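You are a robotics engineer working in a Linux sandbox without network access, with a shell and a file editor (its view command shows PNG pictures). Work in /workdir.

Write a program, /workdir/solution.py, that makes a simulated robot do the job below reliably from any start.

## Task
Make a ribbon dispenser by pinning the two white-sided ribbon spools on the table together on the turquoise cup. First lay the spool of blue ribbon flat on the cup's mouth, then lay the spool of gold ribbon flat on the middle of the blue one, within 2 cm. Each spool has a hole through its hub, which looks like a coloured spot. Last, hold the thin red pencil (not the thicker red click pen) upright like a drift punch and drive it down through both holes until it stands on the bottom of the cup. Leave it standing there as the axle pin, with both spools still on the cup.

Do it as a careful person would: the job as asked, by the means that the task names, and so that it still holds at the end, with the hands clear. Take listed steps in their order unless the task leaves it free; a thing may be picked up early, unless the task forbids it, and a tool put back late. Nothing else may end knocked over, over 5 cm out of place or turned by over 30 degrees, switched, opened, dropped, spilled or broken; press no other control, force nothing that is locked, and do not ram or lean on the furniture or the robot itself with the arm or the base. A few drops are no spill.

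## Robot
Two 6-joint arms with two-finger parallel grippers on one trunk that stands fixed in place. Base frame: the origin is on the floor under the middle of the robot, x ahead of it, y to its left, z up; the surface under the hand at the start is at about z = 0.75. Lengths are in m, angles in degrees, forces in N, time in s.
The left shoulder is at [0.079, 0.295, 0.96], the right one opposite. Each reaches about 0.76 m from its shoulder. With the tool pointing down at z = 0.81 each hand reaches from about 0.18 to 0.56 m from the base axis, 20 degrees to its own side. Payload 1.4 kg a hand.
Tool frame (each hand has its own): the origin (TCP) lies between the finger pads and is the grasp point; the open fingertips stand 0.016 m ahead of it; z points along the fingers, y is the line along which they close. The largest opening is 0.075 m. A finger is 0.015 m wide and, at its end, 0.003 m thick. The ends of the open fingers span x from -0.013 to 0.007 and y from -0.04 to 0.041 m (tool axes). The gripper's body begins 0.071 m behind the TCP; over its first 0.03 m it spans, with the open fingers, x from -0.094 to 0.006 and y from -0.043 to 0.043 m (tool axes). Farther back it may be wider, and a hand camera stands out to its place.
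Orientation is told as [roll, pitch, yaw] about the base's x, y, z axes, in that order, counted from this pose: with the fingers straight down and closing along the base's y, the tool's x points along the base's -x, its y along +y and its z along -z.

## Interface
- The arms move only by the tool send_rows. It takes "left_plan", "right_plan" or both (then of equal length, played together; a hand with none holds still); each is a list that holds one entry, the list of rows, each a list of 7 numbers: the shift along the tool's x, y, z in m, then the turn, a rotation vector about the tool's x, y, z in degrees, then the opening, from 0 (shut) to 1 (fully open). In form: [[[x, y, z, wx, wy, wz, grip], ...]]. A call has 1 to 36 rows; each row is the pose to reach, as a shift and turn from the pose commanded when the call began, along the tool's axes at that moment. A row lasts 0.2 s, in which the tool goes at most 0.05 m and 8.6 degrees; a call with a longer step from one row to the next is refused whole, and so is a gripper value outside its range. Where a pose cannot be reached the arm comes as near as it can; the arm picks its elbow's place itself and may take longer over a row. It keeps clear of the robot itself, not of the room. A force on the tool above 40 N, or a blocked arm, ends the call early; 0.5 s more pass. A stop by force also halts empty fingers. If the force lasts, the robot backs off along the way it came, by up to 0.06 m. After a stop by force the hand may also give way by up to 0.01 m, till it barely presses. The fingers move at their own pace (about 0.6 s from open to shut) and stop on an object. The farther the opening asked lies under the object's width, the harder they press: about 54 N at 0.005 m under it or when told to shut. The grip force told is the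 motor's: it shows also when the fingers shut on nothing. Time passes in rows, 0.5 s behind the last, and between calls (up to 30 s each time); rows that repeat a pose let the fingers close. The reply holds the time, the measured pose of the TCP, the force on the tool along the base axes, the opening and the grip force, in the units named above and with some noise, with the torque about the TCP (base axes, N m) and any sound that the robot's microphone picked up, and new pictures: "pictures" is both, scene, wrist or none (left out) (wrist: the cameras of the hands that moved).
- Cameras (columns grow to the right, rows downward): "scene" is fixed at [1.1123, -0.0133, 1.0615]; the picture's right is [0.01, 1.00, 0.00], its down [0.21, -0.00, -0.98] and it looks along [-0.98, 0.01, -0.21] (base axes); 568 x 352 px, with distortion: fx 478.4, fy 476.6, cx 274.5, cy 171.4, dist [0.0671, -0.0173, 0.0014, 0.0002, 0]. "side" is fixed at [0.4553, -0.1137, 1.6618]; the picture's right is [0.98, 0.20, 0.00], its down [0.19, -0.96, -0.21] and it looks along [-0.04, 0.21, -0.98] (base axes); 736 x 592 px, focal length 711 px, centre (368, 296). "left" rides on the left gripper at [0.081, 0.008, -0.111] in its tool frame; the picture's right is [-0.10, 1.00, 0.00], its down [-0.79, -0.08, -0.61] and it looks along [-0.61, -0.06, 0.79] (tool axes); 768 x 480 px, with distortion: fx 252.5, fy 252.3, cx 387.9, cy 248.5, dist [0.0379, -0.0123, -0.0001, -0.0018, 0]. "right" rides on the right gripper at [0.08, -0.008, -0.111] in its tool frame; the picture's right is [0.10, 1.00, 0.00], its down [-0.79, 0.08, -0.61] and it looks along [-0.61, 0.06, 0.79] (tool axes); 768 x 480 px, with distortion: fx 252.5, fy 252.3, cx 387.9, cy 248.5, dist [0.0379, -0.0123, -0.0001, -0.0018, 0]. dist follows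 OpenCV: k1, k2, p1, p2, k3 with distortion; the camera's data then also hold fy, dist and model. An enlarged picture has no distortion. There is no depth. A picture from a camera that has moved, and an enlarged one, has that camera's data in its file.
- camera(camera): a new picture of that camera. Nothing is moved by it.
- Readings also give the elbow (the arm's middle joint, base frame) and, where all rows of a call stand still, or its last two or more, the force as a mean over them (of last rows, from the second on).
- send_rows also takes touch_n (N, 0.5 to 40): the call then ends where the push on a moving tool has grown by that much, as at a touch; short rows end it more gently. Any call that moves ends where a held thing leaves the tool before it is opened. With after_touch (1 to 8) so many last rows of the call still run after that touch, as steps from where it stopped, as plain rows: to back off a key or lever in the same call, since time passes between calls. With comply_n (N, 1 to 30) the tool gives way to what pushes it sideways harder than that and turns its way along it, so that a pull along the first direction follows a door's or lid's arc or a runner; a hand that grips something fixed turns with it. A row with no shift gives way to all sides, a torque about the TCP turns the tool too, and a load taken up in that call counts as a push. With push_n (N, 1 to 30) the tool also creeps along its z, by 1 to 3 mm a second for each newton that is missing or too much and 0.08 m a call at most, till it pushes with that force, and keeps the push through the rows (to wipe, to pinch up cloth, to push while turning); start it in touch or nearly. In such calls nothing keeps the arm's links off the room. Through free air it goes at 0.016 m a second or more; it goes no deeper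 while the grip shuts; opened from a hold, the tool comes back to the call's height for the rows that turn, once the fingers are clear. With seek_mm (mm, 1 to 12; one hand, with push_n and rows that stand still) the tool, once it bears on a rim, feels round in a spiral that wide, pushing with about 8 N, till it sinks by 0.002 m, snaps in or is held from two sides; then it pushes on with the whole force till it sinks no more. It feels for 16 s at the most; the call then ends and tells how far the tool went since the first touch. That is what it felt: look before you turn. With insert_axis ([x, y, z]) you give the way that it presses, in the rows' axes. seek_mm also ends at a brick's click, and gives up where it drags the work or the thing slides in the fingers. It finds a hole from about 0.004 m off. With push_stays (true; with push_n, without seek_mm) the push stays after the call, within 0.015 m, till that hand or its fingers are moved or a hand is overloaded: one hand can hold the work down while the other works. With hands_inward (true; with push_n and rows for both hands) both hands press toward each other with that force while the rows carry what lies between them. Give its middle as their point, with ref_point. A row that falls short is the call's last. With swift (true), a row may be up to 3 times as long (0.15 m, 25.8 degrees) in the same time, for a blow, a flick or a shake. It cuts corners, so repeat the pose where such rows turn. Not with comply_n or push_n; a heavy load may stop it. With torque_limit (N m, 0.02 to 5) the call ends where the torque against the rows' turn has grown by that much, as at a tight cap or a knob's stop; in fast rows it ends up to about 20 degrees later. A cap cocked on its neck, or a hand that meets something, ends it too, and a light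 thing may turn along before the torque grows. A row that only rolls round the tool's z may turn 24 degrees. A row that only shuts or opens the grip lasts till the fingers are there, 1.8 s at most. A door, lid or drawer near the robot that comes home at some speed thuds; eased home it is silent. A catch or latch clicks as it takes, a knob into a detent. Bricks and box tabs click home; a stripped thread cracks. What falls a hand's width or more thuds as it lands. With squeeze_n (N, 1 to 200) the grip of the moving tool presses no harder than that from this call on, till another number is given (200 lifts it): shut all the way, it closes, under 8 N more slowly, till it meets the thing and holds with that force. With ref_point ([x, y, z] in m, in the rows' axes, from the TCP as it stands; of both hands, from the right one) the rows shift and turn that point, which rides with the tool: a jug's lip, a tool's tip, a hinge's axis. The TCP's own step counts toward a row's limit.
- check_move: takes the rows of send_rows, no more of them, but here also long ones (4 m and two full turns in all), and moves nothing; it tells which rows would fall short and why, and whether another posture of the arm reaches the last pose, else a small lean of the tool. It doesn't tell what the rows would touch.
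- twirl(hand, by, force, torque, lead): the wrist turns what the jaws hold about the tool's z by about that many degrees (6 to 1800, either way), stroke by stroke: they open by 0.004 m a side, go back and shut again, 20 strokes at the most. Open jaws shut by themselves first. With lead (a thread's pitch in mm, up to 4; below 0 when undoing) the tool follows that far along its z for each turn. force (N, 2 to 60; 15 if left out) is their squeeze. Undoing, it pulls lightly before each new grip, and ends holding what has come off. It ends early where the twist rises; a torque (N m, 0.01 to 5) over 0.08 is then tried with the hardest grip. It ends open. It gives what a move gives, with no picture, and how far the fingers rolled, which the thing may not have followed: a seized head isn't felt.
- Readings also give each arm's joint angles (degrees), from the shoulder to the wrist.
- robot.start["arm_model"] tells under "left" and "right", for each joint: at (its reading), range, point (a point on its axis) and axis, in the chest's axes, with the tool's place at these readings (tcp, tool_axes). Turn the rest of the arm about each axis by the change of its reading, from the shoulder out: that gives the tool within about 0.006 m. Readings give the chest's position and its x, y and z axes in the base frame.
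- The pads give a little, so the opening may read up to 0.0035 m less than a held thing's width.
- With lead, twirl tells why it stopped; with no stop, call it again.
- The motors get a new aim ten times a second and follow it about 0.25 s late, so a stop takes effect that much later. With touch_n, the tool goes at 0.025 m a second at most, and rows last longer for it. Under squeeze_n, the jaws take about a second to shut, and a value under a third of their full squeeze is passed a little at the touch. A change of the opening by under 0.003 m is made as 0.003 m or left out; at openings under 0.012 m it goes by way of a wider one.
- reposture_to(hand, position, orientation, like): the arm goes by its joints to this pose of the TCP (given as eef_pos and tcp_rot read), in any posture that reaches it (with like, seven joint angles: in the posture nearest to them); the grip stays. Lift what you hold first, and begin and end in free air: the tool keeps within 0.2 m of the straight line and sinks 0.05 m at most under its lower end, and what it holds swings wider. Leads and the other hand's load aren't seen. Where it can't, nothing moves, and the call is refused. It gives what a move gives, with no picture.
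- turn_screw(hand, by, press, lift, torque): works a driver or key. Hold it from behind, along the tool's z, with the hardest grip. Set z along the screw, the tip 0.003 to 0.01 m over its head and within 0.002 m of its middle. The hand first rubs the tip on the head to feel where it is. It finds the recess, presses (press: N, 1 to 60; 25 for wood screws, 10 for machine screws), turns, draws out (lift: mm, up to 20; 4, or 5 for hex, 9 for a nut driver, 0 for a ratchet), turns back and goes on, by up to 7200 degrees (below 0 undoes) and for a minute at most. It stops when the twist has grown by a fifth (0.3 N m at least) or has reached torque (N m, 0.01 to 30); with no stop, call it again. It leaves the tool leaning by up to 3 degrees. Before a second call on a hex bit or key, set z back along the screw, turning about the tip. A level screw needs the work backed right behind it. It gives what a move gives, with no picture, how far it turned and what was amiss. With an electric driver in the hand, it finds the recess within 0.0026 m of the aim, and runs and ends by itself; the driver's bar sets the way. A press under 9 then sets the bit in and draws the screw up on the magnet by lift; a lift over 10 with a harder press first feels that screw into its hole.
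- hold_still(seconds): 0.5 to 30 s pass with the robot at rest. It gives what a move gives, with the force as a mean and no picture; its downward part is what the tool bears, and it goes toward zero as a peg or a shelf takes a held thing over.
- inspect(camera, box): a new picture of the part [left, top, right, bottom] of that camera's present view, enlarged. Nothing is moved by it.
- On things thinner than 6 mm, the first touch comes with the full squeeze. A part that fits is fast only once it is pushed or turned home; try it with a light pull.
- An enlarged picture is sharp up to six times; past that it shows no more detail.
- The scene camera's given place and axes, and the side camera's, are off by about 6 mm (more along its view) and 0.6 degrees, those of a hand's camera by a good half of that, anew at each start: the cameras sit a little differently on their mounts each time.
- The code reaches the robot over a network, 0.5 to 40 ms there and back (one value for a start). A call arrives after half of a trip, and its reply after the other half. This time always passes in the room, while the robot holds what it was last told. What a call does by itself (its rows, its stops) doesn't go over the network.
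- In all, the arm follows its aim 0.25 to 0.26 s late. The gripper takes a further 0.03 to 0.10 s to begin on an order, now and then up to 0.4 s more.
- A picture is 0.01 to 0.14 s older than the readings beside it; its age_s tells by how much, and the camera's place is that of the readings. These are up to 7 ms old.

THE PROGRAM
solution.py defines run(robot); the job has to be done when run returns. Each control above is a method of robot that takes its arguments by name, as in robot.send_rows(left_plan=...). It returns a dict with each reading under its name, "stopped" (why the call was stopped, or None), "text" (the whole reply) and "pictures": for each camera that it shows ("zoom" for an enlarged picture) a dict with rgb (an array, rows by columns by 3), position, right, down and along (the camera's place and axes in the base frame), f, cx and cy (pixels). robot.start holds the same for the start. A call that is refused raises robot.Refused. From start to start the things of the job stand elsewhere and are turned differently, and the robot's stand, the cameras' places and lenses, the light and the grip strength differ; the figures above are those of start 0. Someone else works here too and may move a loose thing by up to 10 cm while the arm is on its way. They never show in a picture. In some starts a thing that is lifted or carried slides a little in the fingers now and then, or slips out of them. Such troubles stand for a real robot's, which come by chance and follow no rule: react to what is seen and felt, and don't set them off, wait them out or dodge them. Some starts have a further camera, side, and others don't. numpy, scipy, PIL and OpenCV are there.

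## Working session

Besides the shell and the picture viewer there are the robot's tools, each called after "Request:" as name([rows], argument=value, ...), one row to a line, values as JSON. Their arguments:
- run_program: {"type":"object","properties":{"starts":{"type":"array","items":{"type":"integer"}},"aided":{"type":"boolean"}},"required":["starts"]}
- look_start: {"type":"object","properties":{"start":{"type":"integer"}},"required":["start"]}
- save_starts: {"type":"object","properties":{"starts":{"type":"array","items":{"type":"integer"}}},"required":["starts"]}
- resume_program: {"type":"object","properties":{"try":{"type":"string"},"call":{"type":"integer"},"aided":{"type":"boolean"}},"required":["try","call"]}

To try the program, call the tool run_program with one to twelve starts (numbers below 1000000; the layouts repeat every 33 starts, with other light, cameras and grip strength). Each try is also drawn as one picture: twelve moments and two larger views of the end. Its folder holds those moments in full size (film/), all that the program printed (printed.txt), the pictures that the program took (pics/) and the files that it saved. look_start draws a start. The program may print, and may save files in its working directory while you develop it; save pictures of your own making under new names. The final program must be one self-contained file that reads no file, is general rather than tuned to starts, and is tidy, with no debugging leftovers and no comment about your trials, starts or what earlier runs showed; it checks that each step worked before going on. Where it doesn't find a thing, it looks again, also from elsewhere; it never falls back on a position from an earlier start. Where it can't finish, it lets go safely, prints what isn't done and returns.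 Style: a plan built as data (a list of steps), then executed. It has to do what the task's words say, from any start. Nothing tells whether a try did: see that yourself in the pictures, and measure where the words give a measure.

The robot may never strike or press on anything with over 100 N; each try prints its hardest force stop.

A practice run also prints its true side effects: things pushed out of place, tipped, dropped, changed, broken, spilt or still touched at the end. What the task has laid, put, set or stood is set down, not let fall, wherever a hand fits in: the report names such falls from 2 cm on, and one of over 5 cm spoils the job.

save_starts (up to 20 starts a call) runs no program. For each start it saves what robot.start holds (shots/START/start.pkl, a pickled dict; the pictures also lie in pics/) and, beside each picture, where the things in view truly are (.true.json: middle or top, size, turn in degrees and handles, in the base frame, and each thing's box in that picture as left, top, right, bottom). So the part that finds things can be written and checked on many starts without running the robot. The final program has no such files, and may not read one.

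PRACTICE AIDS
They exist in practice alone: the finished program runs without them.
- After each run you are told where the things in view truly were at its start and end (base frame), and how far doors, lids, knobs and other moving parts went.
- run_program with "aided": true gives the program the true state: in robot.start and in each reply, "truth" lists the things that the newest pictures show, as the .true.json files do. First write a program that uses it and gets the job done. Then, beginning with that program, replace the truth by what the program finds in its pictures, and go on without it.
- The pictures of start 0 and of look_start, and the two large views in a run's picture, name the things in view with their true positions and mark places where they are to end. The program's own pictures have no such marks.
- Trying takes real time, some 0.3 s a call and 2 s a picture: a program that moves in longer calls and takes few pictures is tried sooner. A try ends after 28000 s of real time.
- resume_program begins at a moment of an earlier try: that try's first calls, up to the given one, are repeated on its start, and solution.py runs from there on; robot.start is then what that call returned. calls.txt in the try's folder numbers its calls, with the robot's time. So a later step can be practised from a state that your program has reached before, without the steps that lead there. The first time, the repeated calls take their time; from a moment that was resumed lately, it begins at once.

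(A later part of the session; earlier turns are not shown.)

View /workdir/view/side0.png

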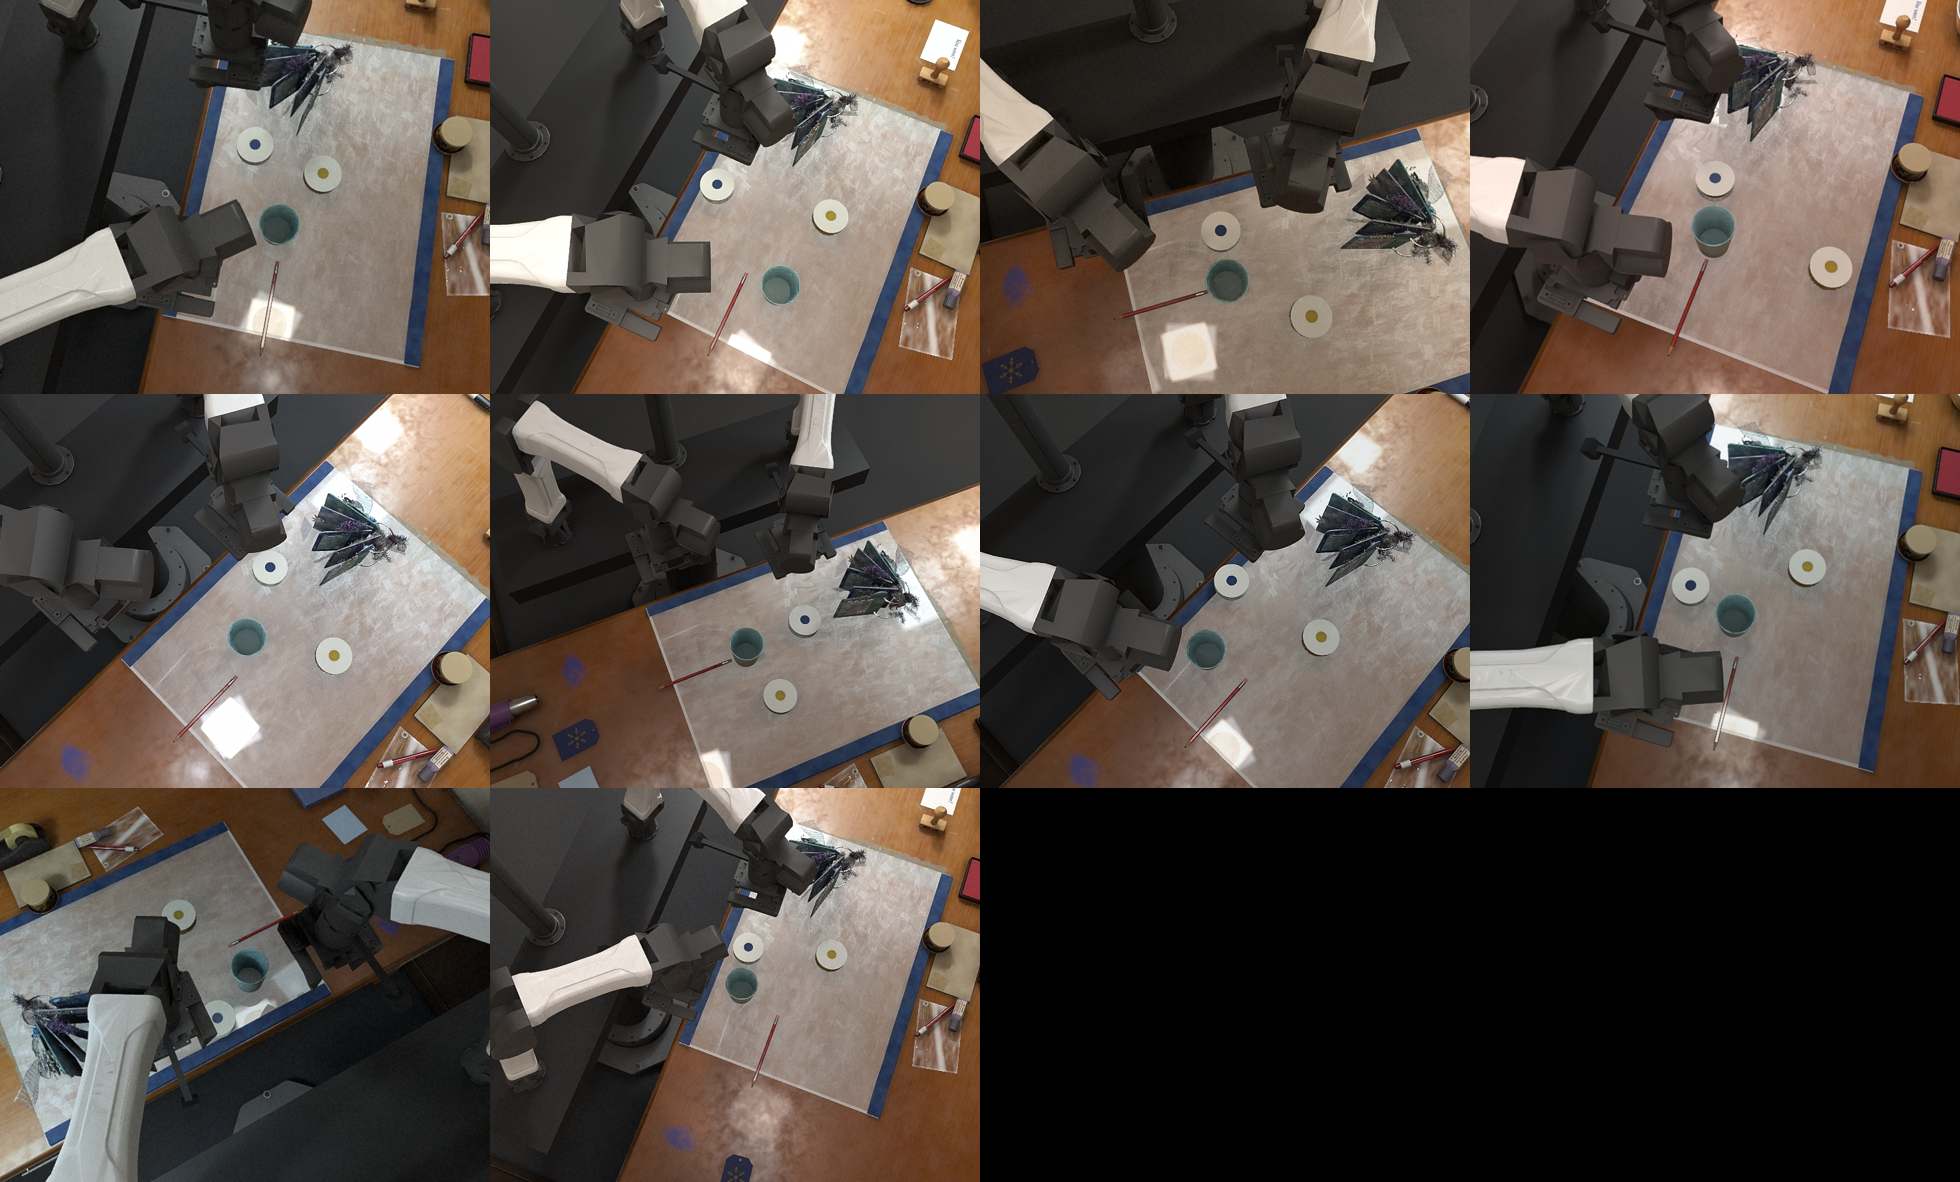

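View /workdir/view/scene0.png

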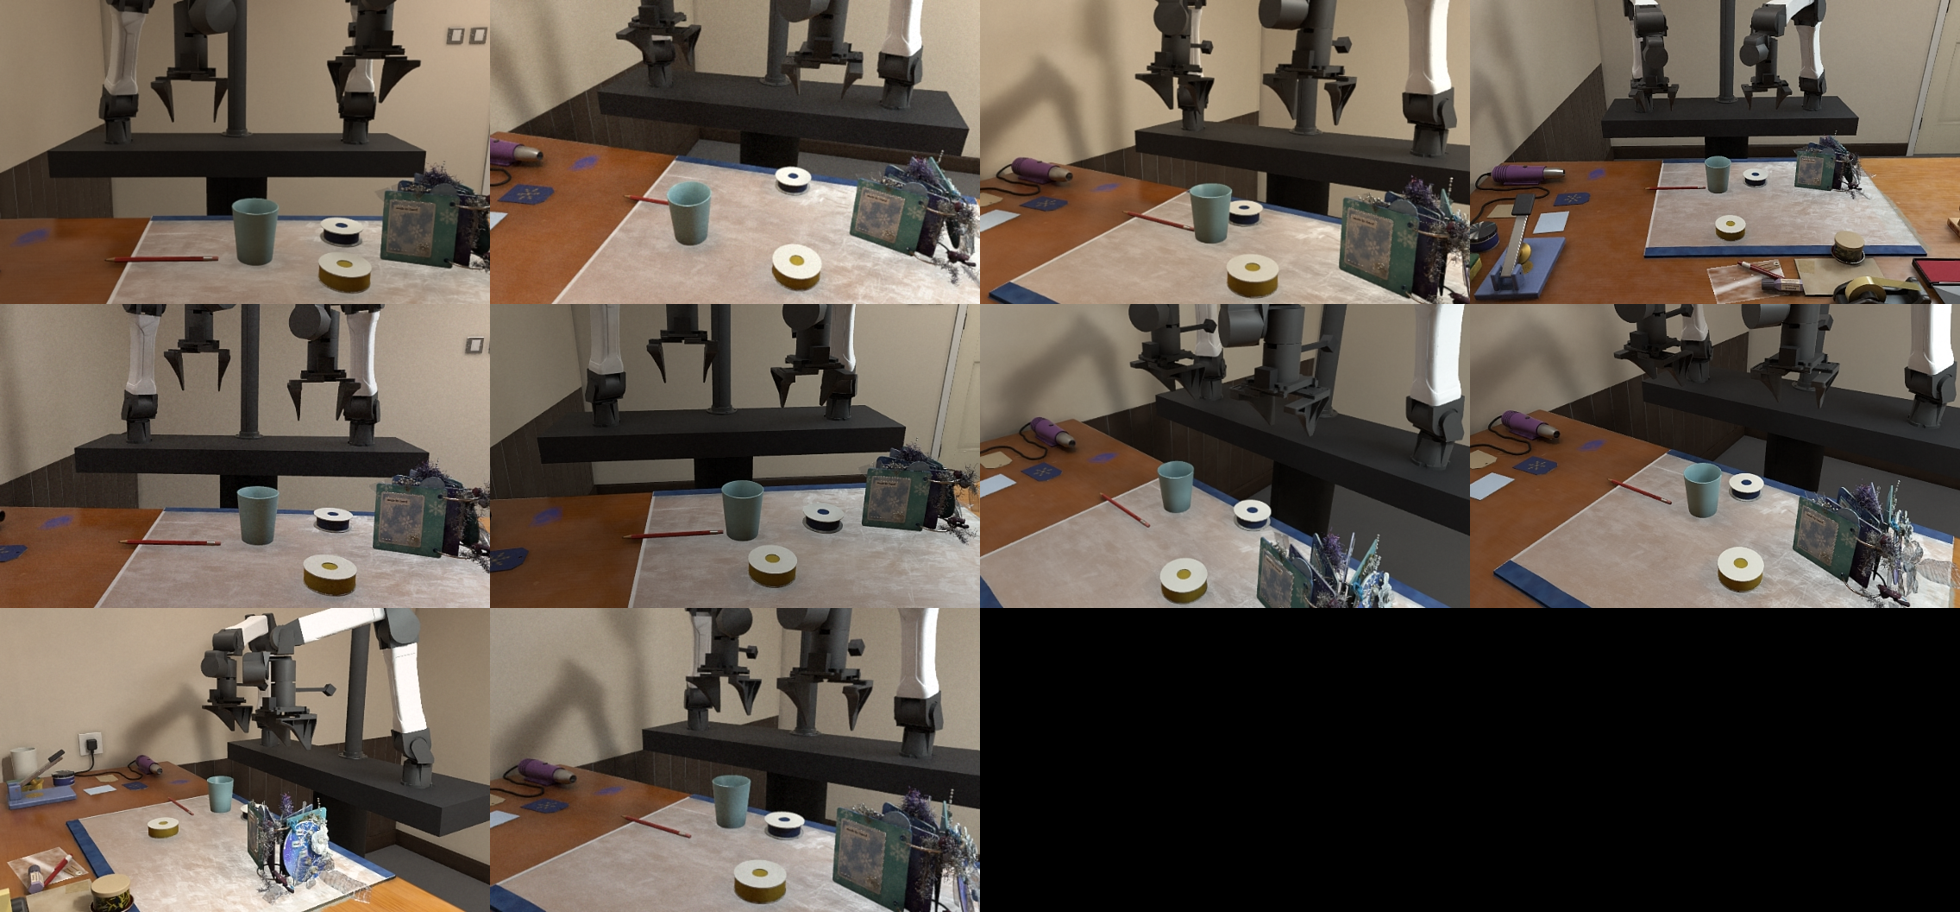

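```bash
cd /workdir; cat > dev/common.py <<'E'
import json,pickle,numpy as np,cv2
from scipy.spatial.transform import Rotation as Rot
def load(s): return pickle.load(open(f'/workdir/shots/{s}/start.pkl','rb'))
def truth(s,c): return {x['name']:x for x in json.load(open(f'/workdir/shots/{s}/pics/000_{c}.true.json'))['things']}
def alltruth(s):
    t={}
    for c in ['scene','side','left','right']:
        try: t.update(truth(s,c))
        except FileNotFoundError: pass
    return t
def KD(p):
    K=np.array([[p['f'],0,p['cx']],[0,p.get('fy',p['f']),p['cy']],[0,0,1.]]); return K,np.array(p.get('dist',[0,0,0,0,0]),float)
def proj(p,X,R=None,c=None):
    K,D=KD(p)
    if R is None: R=np.array([p['right'],p['down'],p['along']]); c=np.array(p['position'])
    Y=(np.atleast_2d(X)-c)@R.T
    return cv2.projectPoints(Y,np.zeros(3),np.zeros(3),K,D)[0][:,0]
E
cat > dev/chk.py <<'E'
from common import *
a=np.linspace(0,2*np.pi,60)
for s in range(20):
    st=load(s)
    for c in ['left','right','scene']:
        t=truth(s,c);p=st['pictures'][c]
        out=[]
        for n in ['blue ribbon spool','gold ribbon spool']:
            if n in t and 'box' in t[n]:
                C=t[n]['centre']
                X=np.array([[C[0]+.036*np.cos(x),C[1]+.036*np.sin(x),z] for x in a for z in (.756,.78)])
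                u=proj(p,X); b=np.r_[u.min(0),u.max(0)]
                out.append(np.round(np.array(t[n]['box'])-b).astype(int).tolist())
        print(s,c,out, p['f'],p['cx'],p['cy'])
E
cd dev; python3 chk.py; python3 - <<'E'
from PIL import Image
M=Image.new('RGB',(1536,1440))
for i,(s,c) in enumerate([(2,'left'),(2,'right'),(8,'left'),(8,'right'),(13,'left'),(13,'right')]):
    M.paste(Image.open(f'/workdir/shots/{s}/pics/000_{c}.png'),((i%2)*768,(i//2)*480))
M.save('/workdir/view/a.png')
E
```

```text
0 left [[-3, 0, -3, -1], [-5, -2, -5, -1]] 252.5 387.9 248.5
0 right [[1, 0, 2, 1], [22, -1, -1, -17]] 252.5 387.9 248.5
0 scene [[-1, 7, 1, 9], [0, 9, 2, 11]] 478.4 274.5 171.4
1 left [[-5, 4, -4, 3], [-7, 4, -6, 4]] 252.5 387.9 248.5
1 right [[0, 17, 0, 14], [14, 12, -2, 4]] 252.5 387.9 248.5
1 scene [[-2, 2, -2, 2], [-2, 4, -1, 6]] 459.0 274.5 171.4
2 left [[13, 0, 11, -1], [14, -5, 13, -5]] 252.5 387.9 248.5
2 right [[13, 3, 15, 3], [14, 5, 10, 5]] 252.5 387.9 248.5
2 scene [[6, 3, 2, 4], [3, 4, 3, 5]] 455.1 274.5 171.4
3 left [[-1, -4, 0, -4], [5, -6, -2, -6]] 252.5 387.9 248.5
3 right [[2, -8, 2, -8]] 252.5 387.9 248.5
3 scene [[0, 2, -1, 2], [0, 3, 1, 3]] 478.4 274.5 171.4
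4 left [[-6, -2, -5, 0], [-4, 1, -3, 1]] 252.5 387.9 248.5
4 right [[0, 10, 0, 8]] 252.5 387.9 248.5
4 scene [[2, 7, 3, 8], [3, 9, 5, 11]] 465.6 274.5 171.4
5 left [[-12, 8, -14, 7], [-8, 7, -13, 8]] 252.5 387.9 248.5
5 right [[4, 0, 6, 1], [3, 9, -2, -2]] 252.5 387.9 248.5
5 scene [[7, 0, 9, 1], [6, 1, 7, 2]] 462.8 274.5 171.4
6 left [[-6, 0, -7, -1], [-7, 0, -7, 0]] 252.5 387.9 248.5
6 right [[6, -3, 8, -2], [20, 0, 7, -6]] 252.5 387.9 248.5
6 scene [[-3, 1, -2, 2], [-1, 1, -2, 1]] 450.9 274.5 171.4
7 left [[-5, -3, -5, -3], [-6, -2, -8, -3]] 252.5 387.9 248.5
7 right [[11, 1, 14, 4], [13, 6, 16, 9]] 252.5 387.9 248.5
7 scene [[4, -3, 5, -3], [6, -4, 6, -5]] 445.2 274.5 171.4
8 left [[-14, -5, -12, -2], [1, -2, -4, -1]] 252.5 387.9 248.5
8 right [[-16, -11, -19, -12], [-10, -13, -28, -14]] 252.5 387.9 248.5
8 scene [[1, -5, 1, -6], [2, -5, 2, -5]] 478.4 274.5 171.4
9 left [[1, -3, 2, -3], [-2, -2, -2, -2]] 252.5 387.9 248.5
9 right [[-3, -2, -3, -3]] 252.5 387.9 248.5
9 scene [[-3, 0, -2, 0], [-3, -1, -3, -1]] 459.9 274.5 171.4
10 left [[-5, -6, -4, -5], [-8, -3, -9, -3]] 252.5 387.9 248.5
10 right [[16, 6, 19, 7]] 252.5 387.9 248.5
10 scene [[0, -5, 1, -4], [0, -5, 2, -4]] 478.4 274.5 171.4
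11 left [[10, -10, 9, -10], [6, -14, 5, -16]] 252.5 387.9 248.5
11 right [[-7, -4, -11, -5]] 252.5 387.9 248.5
11 scene [[0, -4, 0, -5], [4, -6, 3, -5]] 478.4 274.5 171.4
12 left [[3, 6, 2, 5], [10, 4, 10, 3]] 252.5 387.9 248.5
12 right [[-7, 14, -12, 12]] 252.5 387.9 248.5
12 scene [[-2, -5, -1, -5], [-3, -6, -2, -7]] 458.0 274.5 171.4
13 left [[-16, -4, -11, -1]] 252.5 387.9 248.5
13 right [[16, 0, 19, 0]] 252.5 387.9 248.5
13 scene [[-2, 4, -13, 5], [-2, 3, -2, 4]] 478.4 274.5 171.4
14 left [[-3, -8, -3, -6], [-4, -6, -5, -8]] 252.5 387.9 248.5
14 right [[-22, 1, -27, -1]] 252.5 387.9 248.5
14 scene [[2, -1, 2, -1], [4, -2, 5, -1]] 478.4 274.5 171.4
15 left [[5, -7, 6, -7], [7, -7, 7, -9]] 252.5 387.9 248.5
15 right [[4, 2, 4, 2], [3, 7, -4, 2]] 252.5 387.9 248.5
15 scene [[-5, 3, -5, 3], [-7, 4, -7, 5]] 463.3 274.5 171.4
16 left [[4, 18, 4, 19], [5, 18, -5, 15]] 252.5 387.9 248.5
16 right [[21, 12, 25, 15]] 252.5 387.9 248.5
16 scene [[3, -7, 1, -7], [1, -8, 1, -8]] 478.4 274.5 171.4
17 left [[-4, 4, -3, 3], [0, 1, 0, 1]] 252.5 387.9 248.5
17 right [[6, -12, 9, -10], [9, -10, 10, -9]] 252.5 387.9 248.5
17 scene [[-7, -1, -8, -2], [-7, -2, -8, -4]] 460.1 274.5 171.4
18 left [[-6, 15, -8, 14], [-4, 15, -3, 16]] 252.5 387.9 248.5
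18 right [[-9, 0, -10, -1], [-9, 1, -39, -7]] 252.5 387.9 248.5
18 scene [[0, -8, -1, -8], [1, -9, 0, -10]] 457.1 274.5 171.4
19 left [[-10, 4, -9, 2]] 252.5 387.9 248.5
19 right [[-6, -17, -7, -17], [4, -20, -9, -26]] 252.5 387.9 248.5
19 scene [[6, 4, 6, 4], [6, 4, 6, 5]] 478.4 274.5 171.4
```

View /workdir/view/a.png

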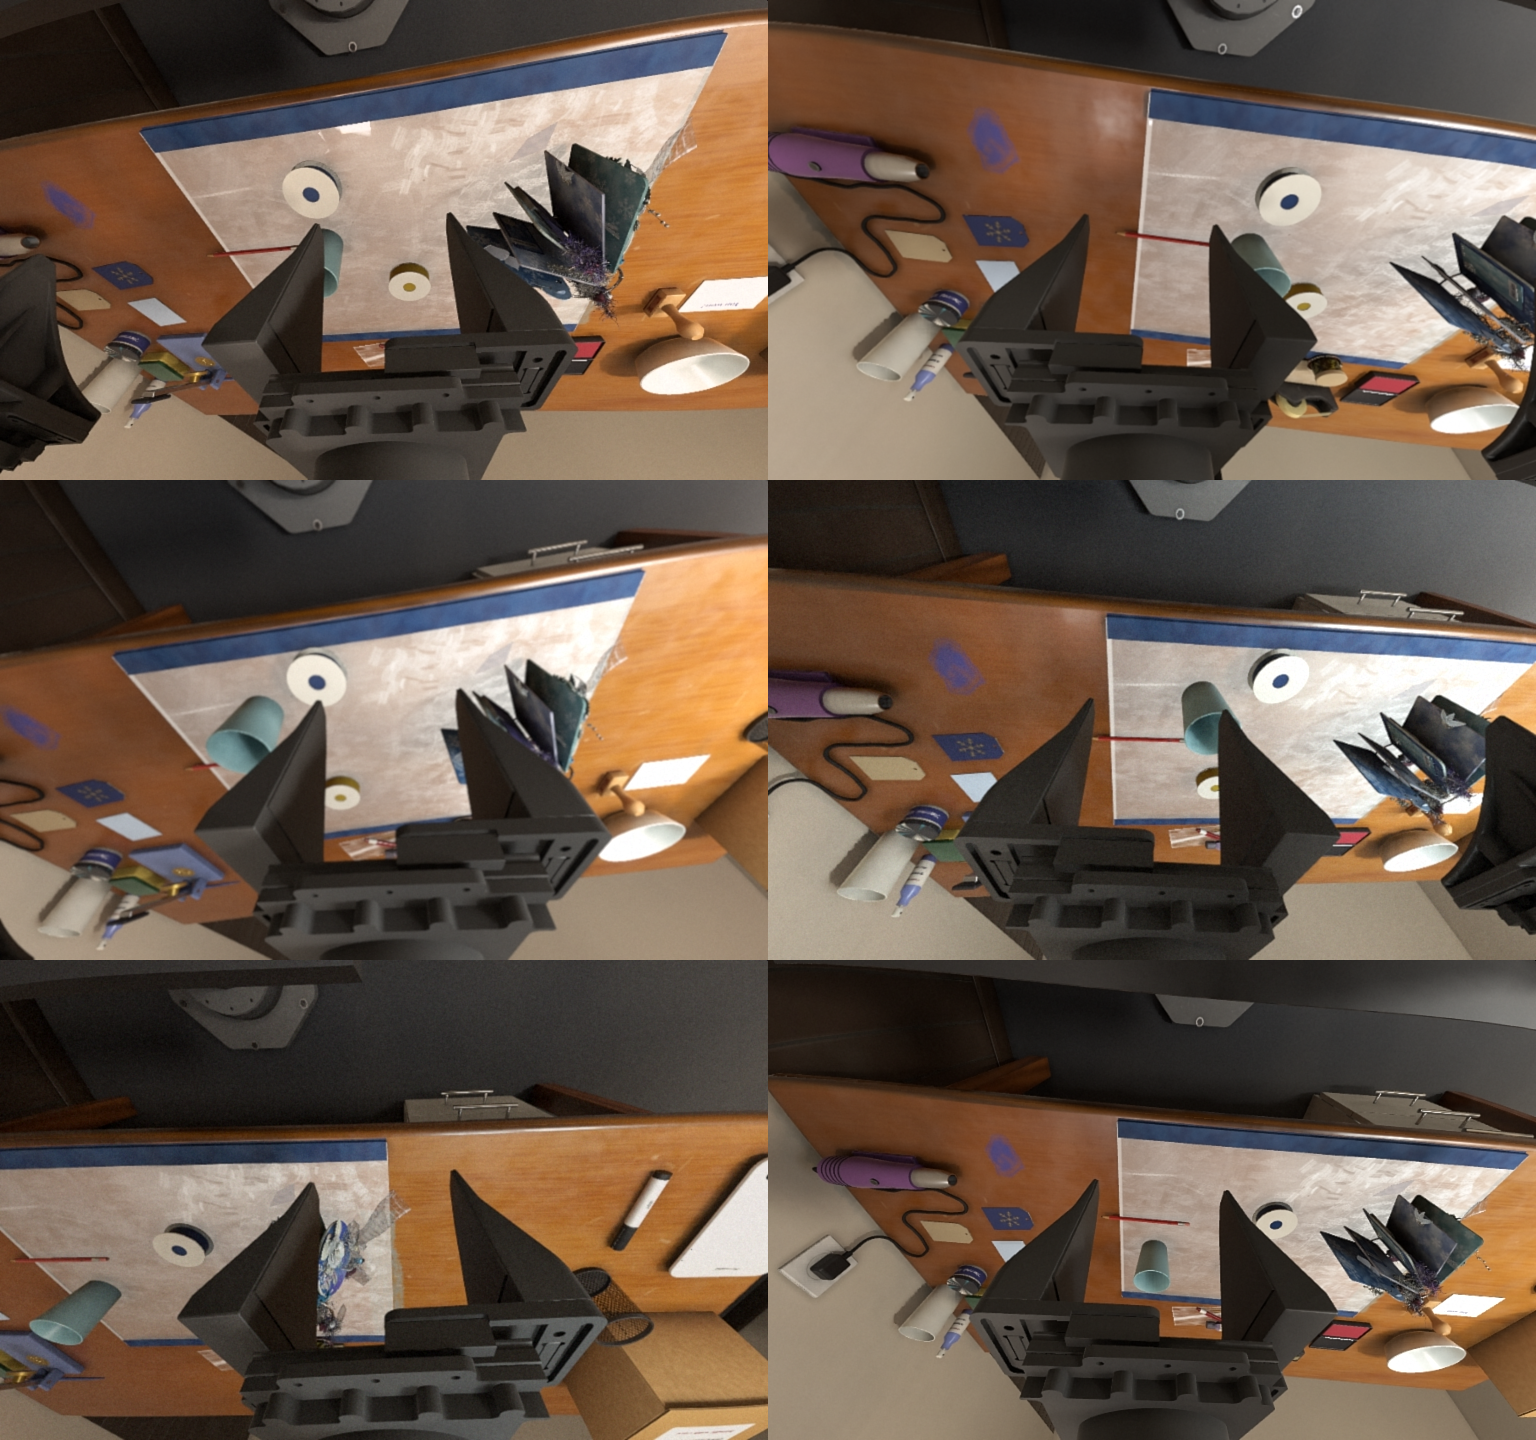

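```bash
cd /workdir; cat > dev/explib.py <<'E'
import numpy as np, pickle, cv2
from scipy.spatial.transform import Rotation as Rot
np.set_printoptions(precision=4,suppress=True,linewidth=160)
DOWN=np.diag([-1.,1,-1])
def rpy2R(r): return Rot.from_euler('xyz',r,degrees=True).as_matrix()@DOWN
def R2rpy(R): return Rot.from_matrix(R@DOWN).as_euler('xyz',degrees=True)
def toolR(az,tilt):
    # az: heading of the fingers' lean (camera behind), tilt: lean from vertical
    return Rot.from_euler('ZY',[az,-tilt],degrees=True).as_matrix()@DOWN
LOG=[]
class Arm:
    def __init__(s,robot,side):
        s.r=robot;s.side=side;s.last=robot.start
        s.p,s.R=s.meas(); s.grip=s.last[side+'_finger_gap']/.075; s.grip=min(1,s.grip)
    def meas(s):
        return np.array(s.last[s.side+'_eef_pos']),rpy2R(s.last[s.side+'_tcp_rot'])
    def rows(s,p,R,grip,step=.03,ang=6,hold=0):
        d=s.R.T@(np.array(p)-s.p); w=Rot.from_matrix(s.R.T@R).as_rotvec(degrees=True)
        n=max(1,int(np.ceil(max(np.linalg.norm(d)/step,np.linalg.norm(w)/ang))))
        rows=[[*map(float,d*k/n),*map(float,w*k/n),grip] for k in range(1,n+1)]
        return rows+[rows[-1]]*hold
    def go(s,p=None,R=None,grip=None,step=.03,ang=6,hold=0,tag='',**kw):
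        p=s.p if p is None else np.array(p,float); R=s.R if R is None else R
        if grip is not None: s.grip=grip
        s.last=s.r.send_rows(**{s.side+'_plan':[s.rows(p,R,s.grip,step,ang,hold)]},**kw)
        s.p,s.R=p,R
        mp,mR=s.meas()
        print(tag,s.side,'t',s.last['time_s'],'cmd',p,'err mm',(mp-p)*1e3,'rot err',np.round(Rot.from_matrix(mR@R.T).as_rotvec(degrees=True),1),'F',s.last[s.side+'_force'],'gap',s.last[s.side+'_finger_gap'],'q',s.last[s.side+'_joint angles'],s.last['stopped'] or '')
        rec(tag,s.last)
        return s.last
def rec(tag,r): LOG.append((tag,r))
def dump(): pickle.dump(LOG,open('log.pkl','wb'))
E
cat > dev/e1.py <<'E'
def run(robot):
    L=Arm(robot,'left');Rr=Arm(robot,'right')
    r=Rr.go([.30,-.32,1.0],toolR(0,0),tag='park');print(r['text']);print(r.keys())
    r=L.go([.45,.12,.92],toolR(-25,20),tag='a',pictures='both');print(r['text'])
    z=robot.inspect(camera='left',box=[256,168,512,328]);rec('z',z);print(z['text'],{k:(v if k!='rgb' else v.shape) for k,v in z['pictures']['zoom'].items()})
    for i in range(3):
        L.go(tag='hold')
    for ax in range(3):
        for d in [1,1,1,1,1,-1,-1,-1,-1,-1,-1,-1,-1,3]:
            e=np.zeros(3);e[ax]=d*.001
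            L.go(L.p+e,tag=f'ax{ax} {d}')
    r=robot.check_move(left_plan=[L.rows([.72,0,.8],L.R,1,step=.1)]);print(r)
    L.go([.62,.05,.90],toolR(0,0),tag='far') 
    L.go([.50,.05,.95],toolR(0,0),tag='back',pictures='scene')
    p=L.last['pictures']['scene'];d=L.meas()[0]-p['position']
    u=p['cx']+p['f']*(d@p['right'])/(d@p['along']);v=p['cy']+p['f']*(d@p['down'])/(d@p['along'])
    robot.inspect(camera='scene',box=[u-90,max(0,v-140),u+90,v+20])
    L.go([.50,.05,.92],toolR(-90,0),tag='turn',pictures='scene')
    robot.inspect(camera='scene',box=[u-120,max(0,v-120),u+120,v+50])
    dump()
E
cat dev/explib.py dev/e1.py > solution.py
```

```text
(no output)
```

Request:
run_program(starts=[0], aided=true)

```text
start 0: the program ran to its end; ended at 44 s after 54 calls; force stops 0; side effects: none; picture: runs/002_start0/film.png
truly, at the start (base frame, m): blue ribbon spool middle [0.416, 0.178, 0.768], turned 170.0 degrees; brush water cup middle [0.488, 0.023, 0.799], turned -161.0 degrees; gold ribbon spool middle [0.555, 0.146, 0.768], turned 3.0 degrees; pencil middle [0.501, -0.12, 0.76], turned -90.0 degrees; water cup top [0.488, 0.023, 0.76], turned -161.0 degrees; purple tasselled tag middle [0.46, 0.305, 0.832], turned -90.0 degrees; teal album cover middle [0.429, 0.342, 0.818], turned to -0.0 degrees (shut 0.0, open 150.0); winter mini album middle [0.466, 0.333, 0.821], turned -90.0 degrees; pocket album page middle [0.461, 0.3, 0.807], turned to 0.0 degrees (shut 0.0, open 120.0); lilac vellum scrap middle [0.386, 0.293, 0.756], its own corners [[0.365, 0.313, 0.756], [0.379, 0.284, 0.756], [0.405, 0.267, 0.756], [0.393, 0.307, 0.756]], 100% lying open; pale blue album page middle [0.494, 0.297, 0.813], turned to 0.0 degrees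 (shut 0.0, open 120.0); blue album back cover middle [0.507, 0.268, 0.814], turned to 0.0 degrees (shut 0.0, open 120.0); thick yarn strands middle [0.51, 0.345, 0.848], turned to -0.0 degrees (shut 0.0, open 170.0); silver yarn wrap middle [0.529, 0.339, 0.86], turned to 0.0 degrees (shut 0.0, open 170.0); round album tag middle [0.456, 0.379, 0.802], turned to 0.0 degrees (shut 0.0, open 150.0); long yarn tassel middle [0.531, 0.333, 0.83], turned to -0.0 degrees (shut 0.0, open 190.0)
truly, at the end (base frame, m): blue ribbon spool middle [0.416, 0.178, 0.768], turned 170.0 degrees; brush water cup middle [0.488, 0.023, 0.799], turned -161.0 degrees; gold ribbon spool middle [0.555, 0.146, 0.768], turned 3.0 degrees; pencil middle [0.501, -0.12, 0.76], turned -90.0 degrees; water cup top [0.488, 0.023, 0.76], turned -161.0 degrees; blue album back cover middle [0.507, 0.268, 0.814], turned to 0.0 degrees (shut 0.0, open 120.0); purple tasselled tag middle [0.46, 0.305, 0.832], turned -90.0 degrees; pocket album page middle [0.461, 0.3, 0.807], turned to 0.0 degrees (shut 0.0, open 120.0); pale blue album page middle [0.494, 0.297, 0.813], turned to 0.0 degrees (shut 0.0, open 120.0); lilac vellum scrap middle [0.386, 0.293, 0.756], its own corners [[0.365, 0.313, 0.756], [0.379, 0.284, 0.756], [0.405, 0.267, 0.756], [0.393, 0.307, 0.756]], 100% lying open; winter mini album middle [0.466, 0.333, 0.821], turned -90.0 degrees; teal album cover middle [0.429, 0.342, 0.818], turned to -0.0 degrees (shut 0.0, open 150.0); thick yarn strands middle [0.51, 0.345, 0.848], turned to -0.0 degrees (shut 0.0, open 170.0); silver yarn wrap middle [0.529, 0.339, 0.86], turned to 0.0 degrees (shut 0.0, open 170.0); long yarn tassel middle [0.531, 0.333, 0.83], turned to -0.0 degrees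 (shut 0.0, open 190.0); upper yarn knot middle [0.54, 0.356, 0.86], turned to 0.0 degrees (shut 0.0, open 190.0)
truly, parts that move: teal album cover turns from 0 (shut) to 150 (open) degrees: -0 at the start, -0 to -0 on the way, -0 at the end; pocket album page turns from 0 (shut) to 120 (open) degrees: 0 at the start, 0 to 0 on the way, 0 at the end; pale blue album page turns from 0 (shut) to 120 (open) degrees: 0 at the start, 0 to 0 on the way, 0 at the end; blue album back cover turns from 0 (shut) to 120 (open) degrees: 0 at the start, 0 to 0 on the way, 0 at the end; thick yarn strands turns from 0 (shut) to 170 (open) degrees: -0 at the start, -0 to -0 on the way, -0 at the end; silver yarn wrap turns from 0 (shut) to 170 (open) degrees: 0 at the start, 0 to 0 on the way, 0 at the end; round album tag turns from 0 (shut) to 150 (open) degrees: 0 at the start, 0 to 0 on the way, 0 at the end; long yarn tassel turns from 0 (shut) to 190 (open) degrees: -0 at the start, -0 to -0 on the way, -0 at the end
, 120.0]}, {'name': 'purple tasselled tag', 'centre': [0.46, 0.305, 0.832], 'size': [0.047, 0.044, 0.124], 'yaw': -90.0, 'tilt': 1, 'foot_top_z': [0.769, 0.895]}, {'name': 'pale blue album page', 'centre': [0.494, 0.297, 0.813], 'handles': [[0.474, 0.255, 0.826]], 'moves': 'turns', 'axis': [0.0, 0.0, 1.0], 'pivot': [0.514, 0.337, 0.816], 'now': 0.0, 'shut_open': [0.0, 120.0]}, {'name': 'pocket album page', 'centre': [0.461, 0.3, 0.807], 'handles': [[0.429, 0.265, 0.826]], 'moves': 'turns', 'axis': [0.0, 0.0, 1.0], 'pivot': [0.514, 0.337, 0.816], 'now': 0.0, 'shut_open': [0.0, 120.0]}, {'name': 'winter mini album', 'centre': [0.466, 0.333, 0.821], 'size': [0.071, 0.158, 0.13], 'yaw': -90.0, 'tilt': 0, 'foot_top_z': [0.756, 0.886]}, {'name': 'silver yarn wrap',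 'centre': [0.529, 0.339, 0.86], 'moves': 'turns', 'axis': [0.0, 0.0, 1.0], 'pivot': [0.514, 0.337, 0.816], 'now': 0.0, 'shut_open': [0.0, 170.0]}, {'name': 'thick yarn strands', 'centre': [0.51, 0.345, 0.848], 'moves': 'turns', 'axis': [0.0, 0.0, 1.0], 'pivot': [0.514, 0.337, 0.816], 'now': -0.0, 'shut_open': [0.0, 170.0]}, {'name': 'teal album cover', 'centre': [0.429, 0.342, 0.818], 'handles': [[0.388, 0.336, 0.856]], 'moves': 'turns', 'axis': [0.0, 0.0, -1.0], 'pivot': [0.514, 0.337, 0.816], 'now': -0.0, 'shut_open': [0.0, 150.0]}, {'name': 'long yarn tassel', 'centre': [0.531, 0.333, 0.83], 'moves': 'turns', 'axis': [0.0, 0.0, -1.0], 'pivot': [0.514, 0.337, 0.816], 'now': -0.0, 'shut_open': [0.0, 190.0]}, {'name': 'lilac vellum scrap', 'centre': [0.386, 0.293, 0.756], 'corners': [[0.405, 0.267, 0.756], [0.393, 0.307, 0.756], [0.365, 0.313, 0.756], [0.405, 0.267, 0.756]], 'top_z': 0.756, 'own_corners': [[0.365, 0.313, 0.756], [0.379, 0.284, 0.756], [0.405, 0.267, 0.756], [0.393, 0.307, 0.756]], 'lies_open': 1.0}, {'name': 'upper yarn knot', 'centre': [0.54, 0.356, 0.86], 'moves': 'turns', 'axis': [0.0, 0.0, -1.0], 'pivot': [0.514, 0.337, 0.816], 'now': 0.0, 'shut_open': [0.0, 190.0]}], 'pictures': {}}
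far left t 38.6 cmd [0.62 0.05 0.9 ] err mm [-101.3   39.3   13.3] rot err [ -2.8 -12.  -15.1] F [-6.5, 1.7, 0.1] gap 0.075 q [24.1, 64.7, 0.0, 19.4, 83.6, 90.7, 8.9] 
back left t 40.1 cmd [0.5  0.05 0.95] err mm [-103.6   75.6  -16.2] rot err [ -2.5 -11.  -14.7] F [8.0, -4.5, 1.7] gap 0.075 q [26.6, 23.1, 0.0, 86.3, 59.4, 91.2, 11.8] 
turn left t 43.7 cmd [0.5  0.05 0.92] err mm [-98.2  73.3 -16.2] rot err [ -2.5 -11.  -14.2] F [2.7, -1.5, 0.8] gap 0.075 q [34.8, 19.7, 0.0, 99.8, 49.7, 92.9, -69.8]
```

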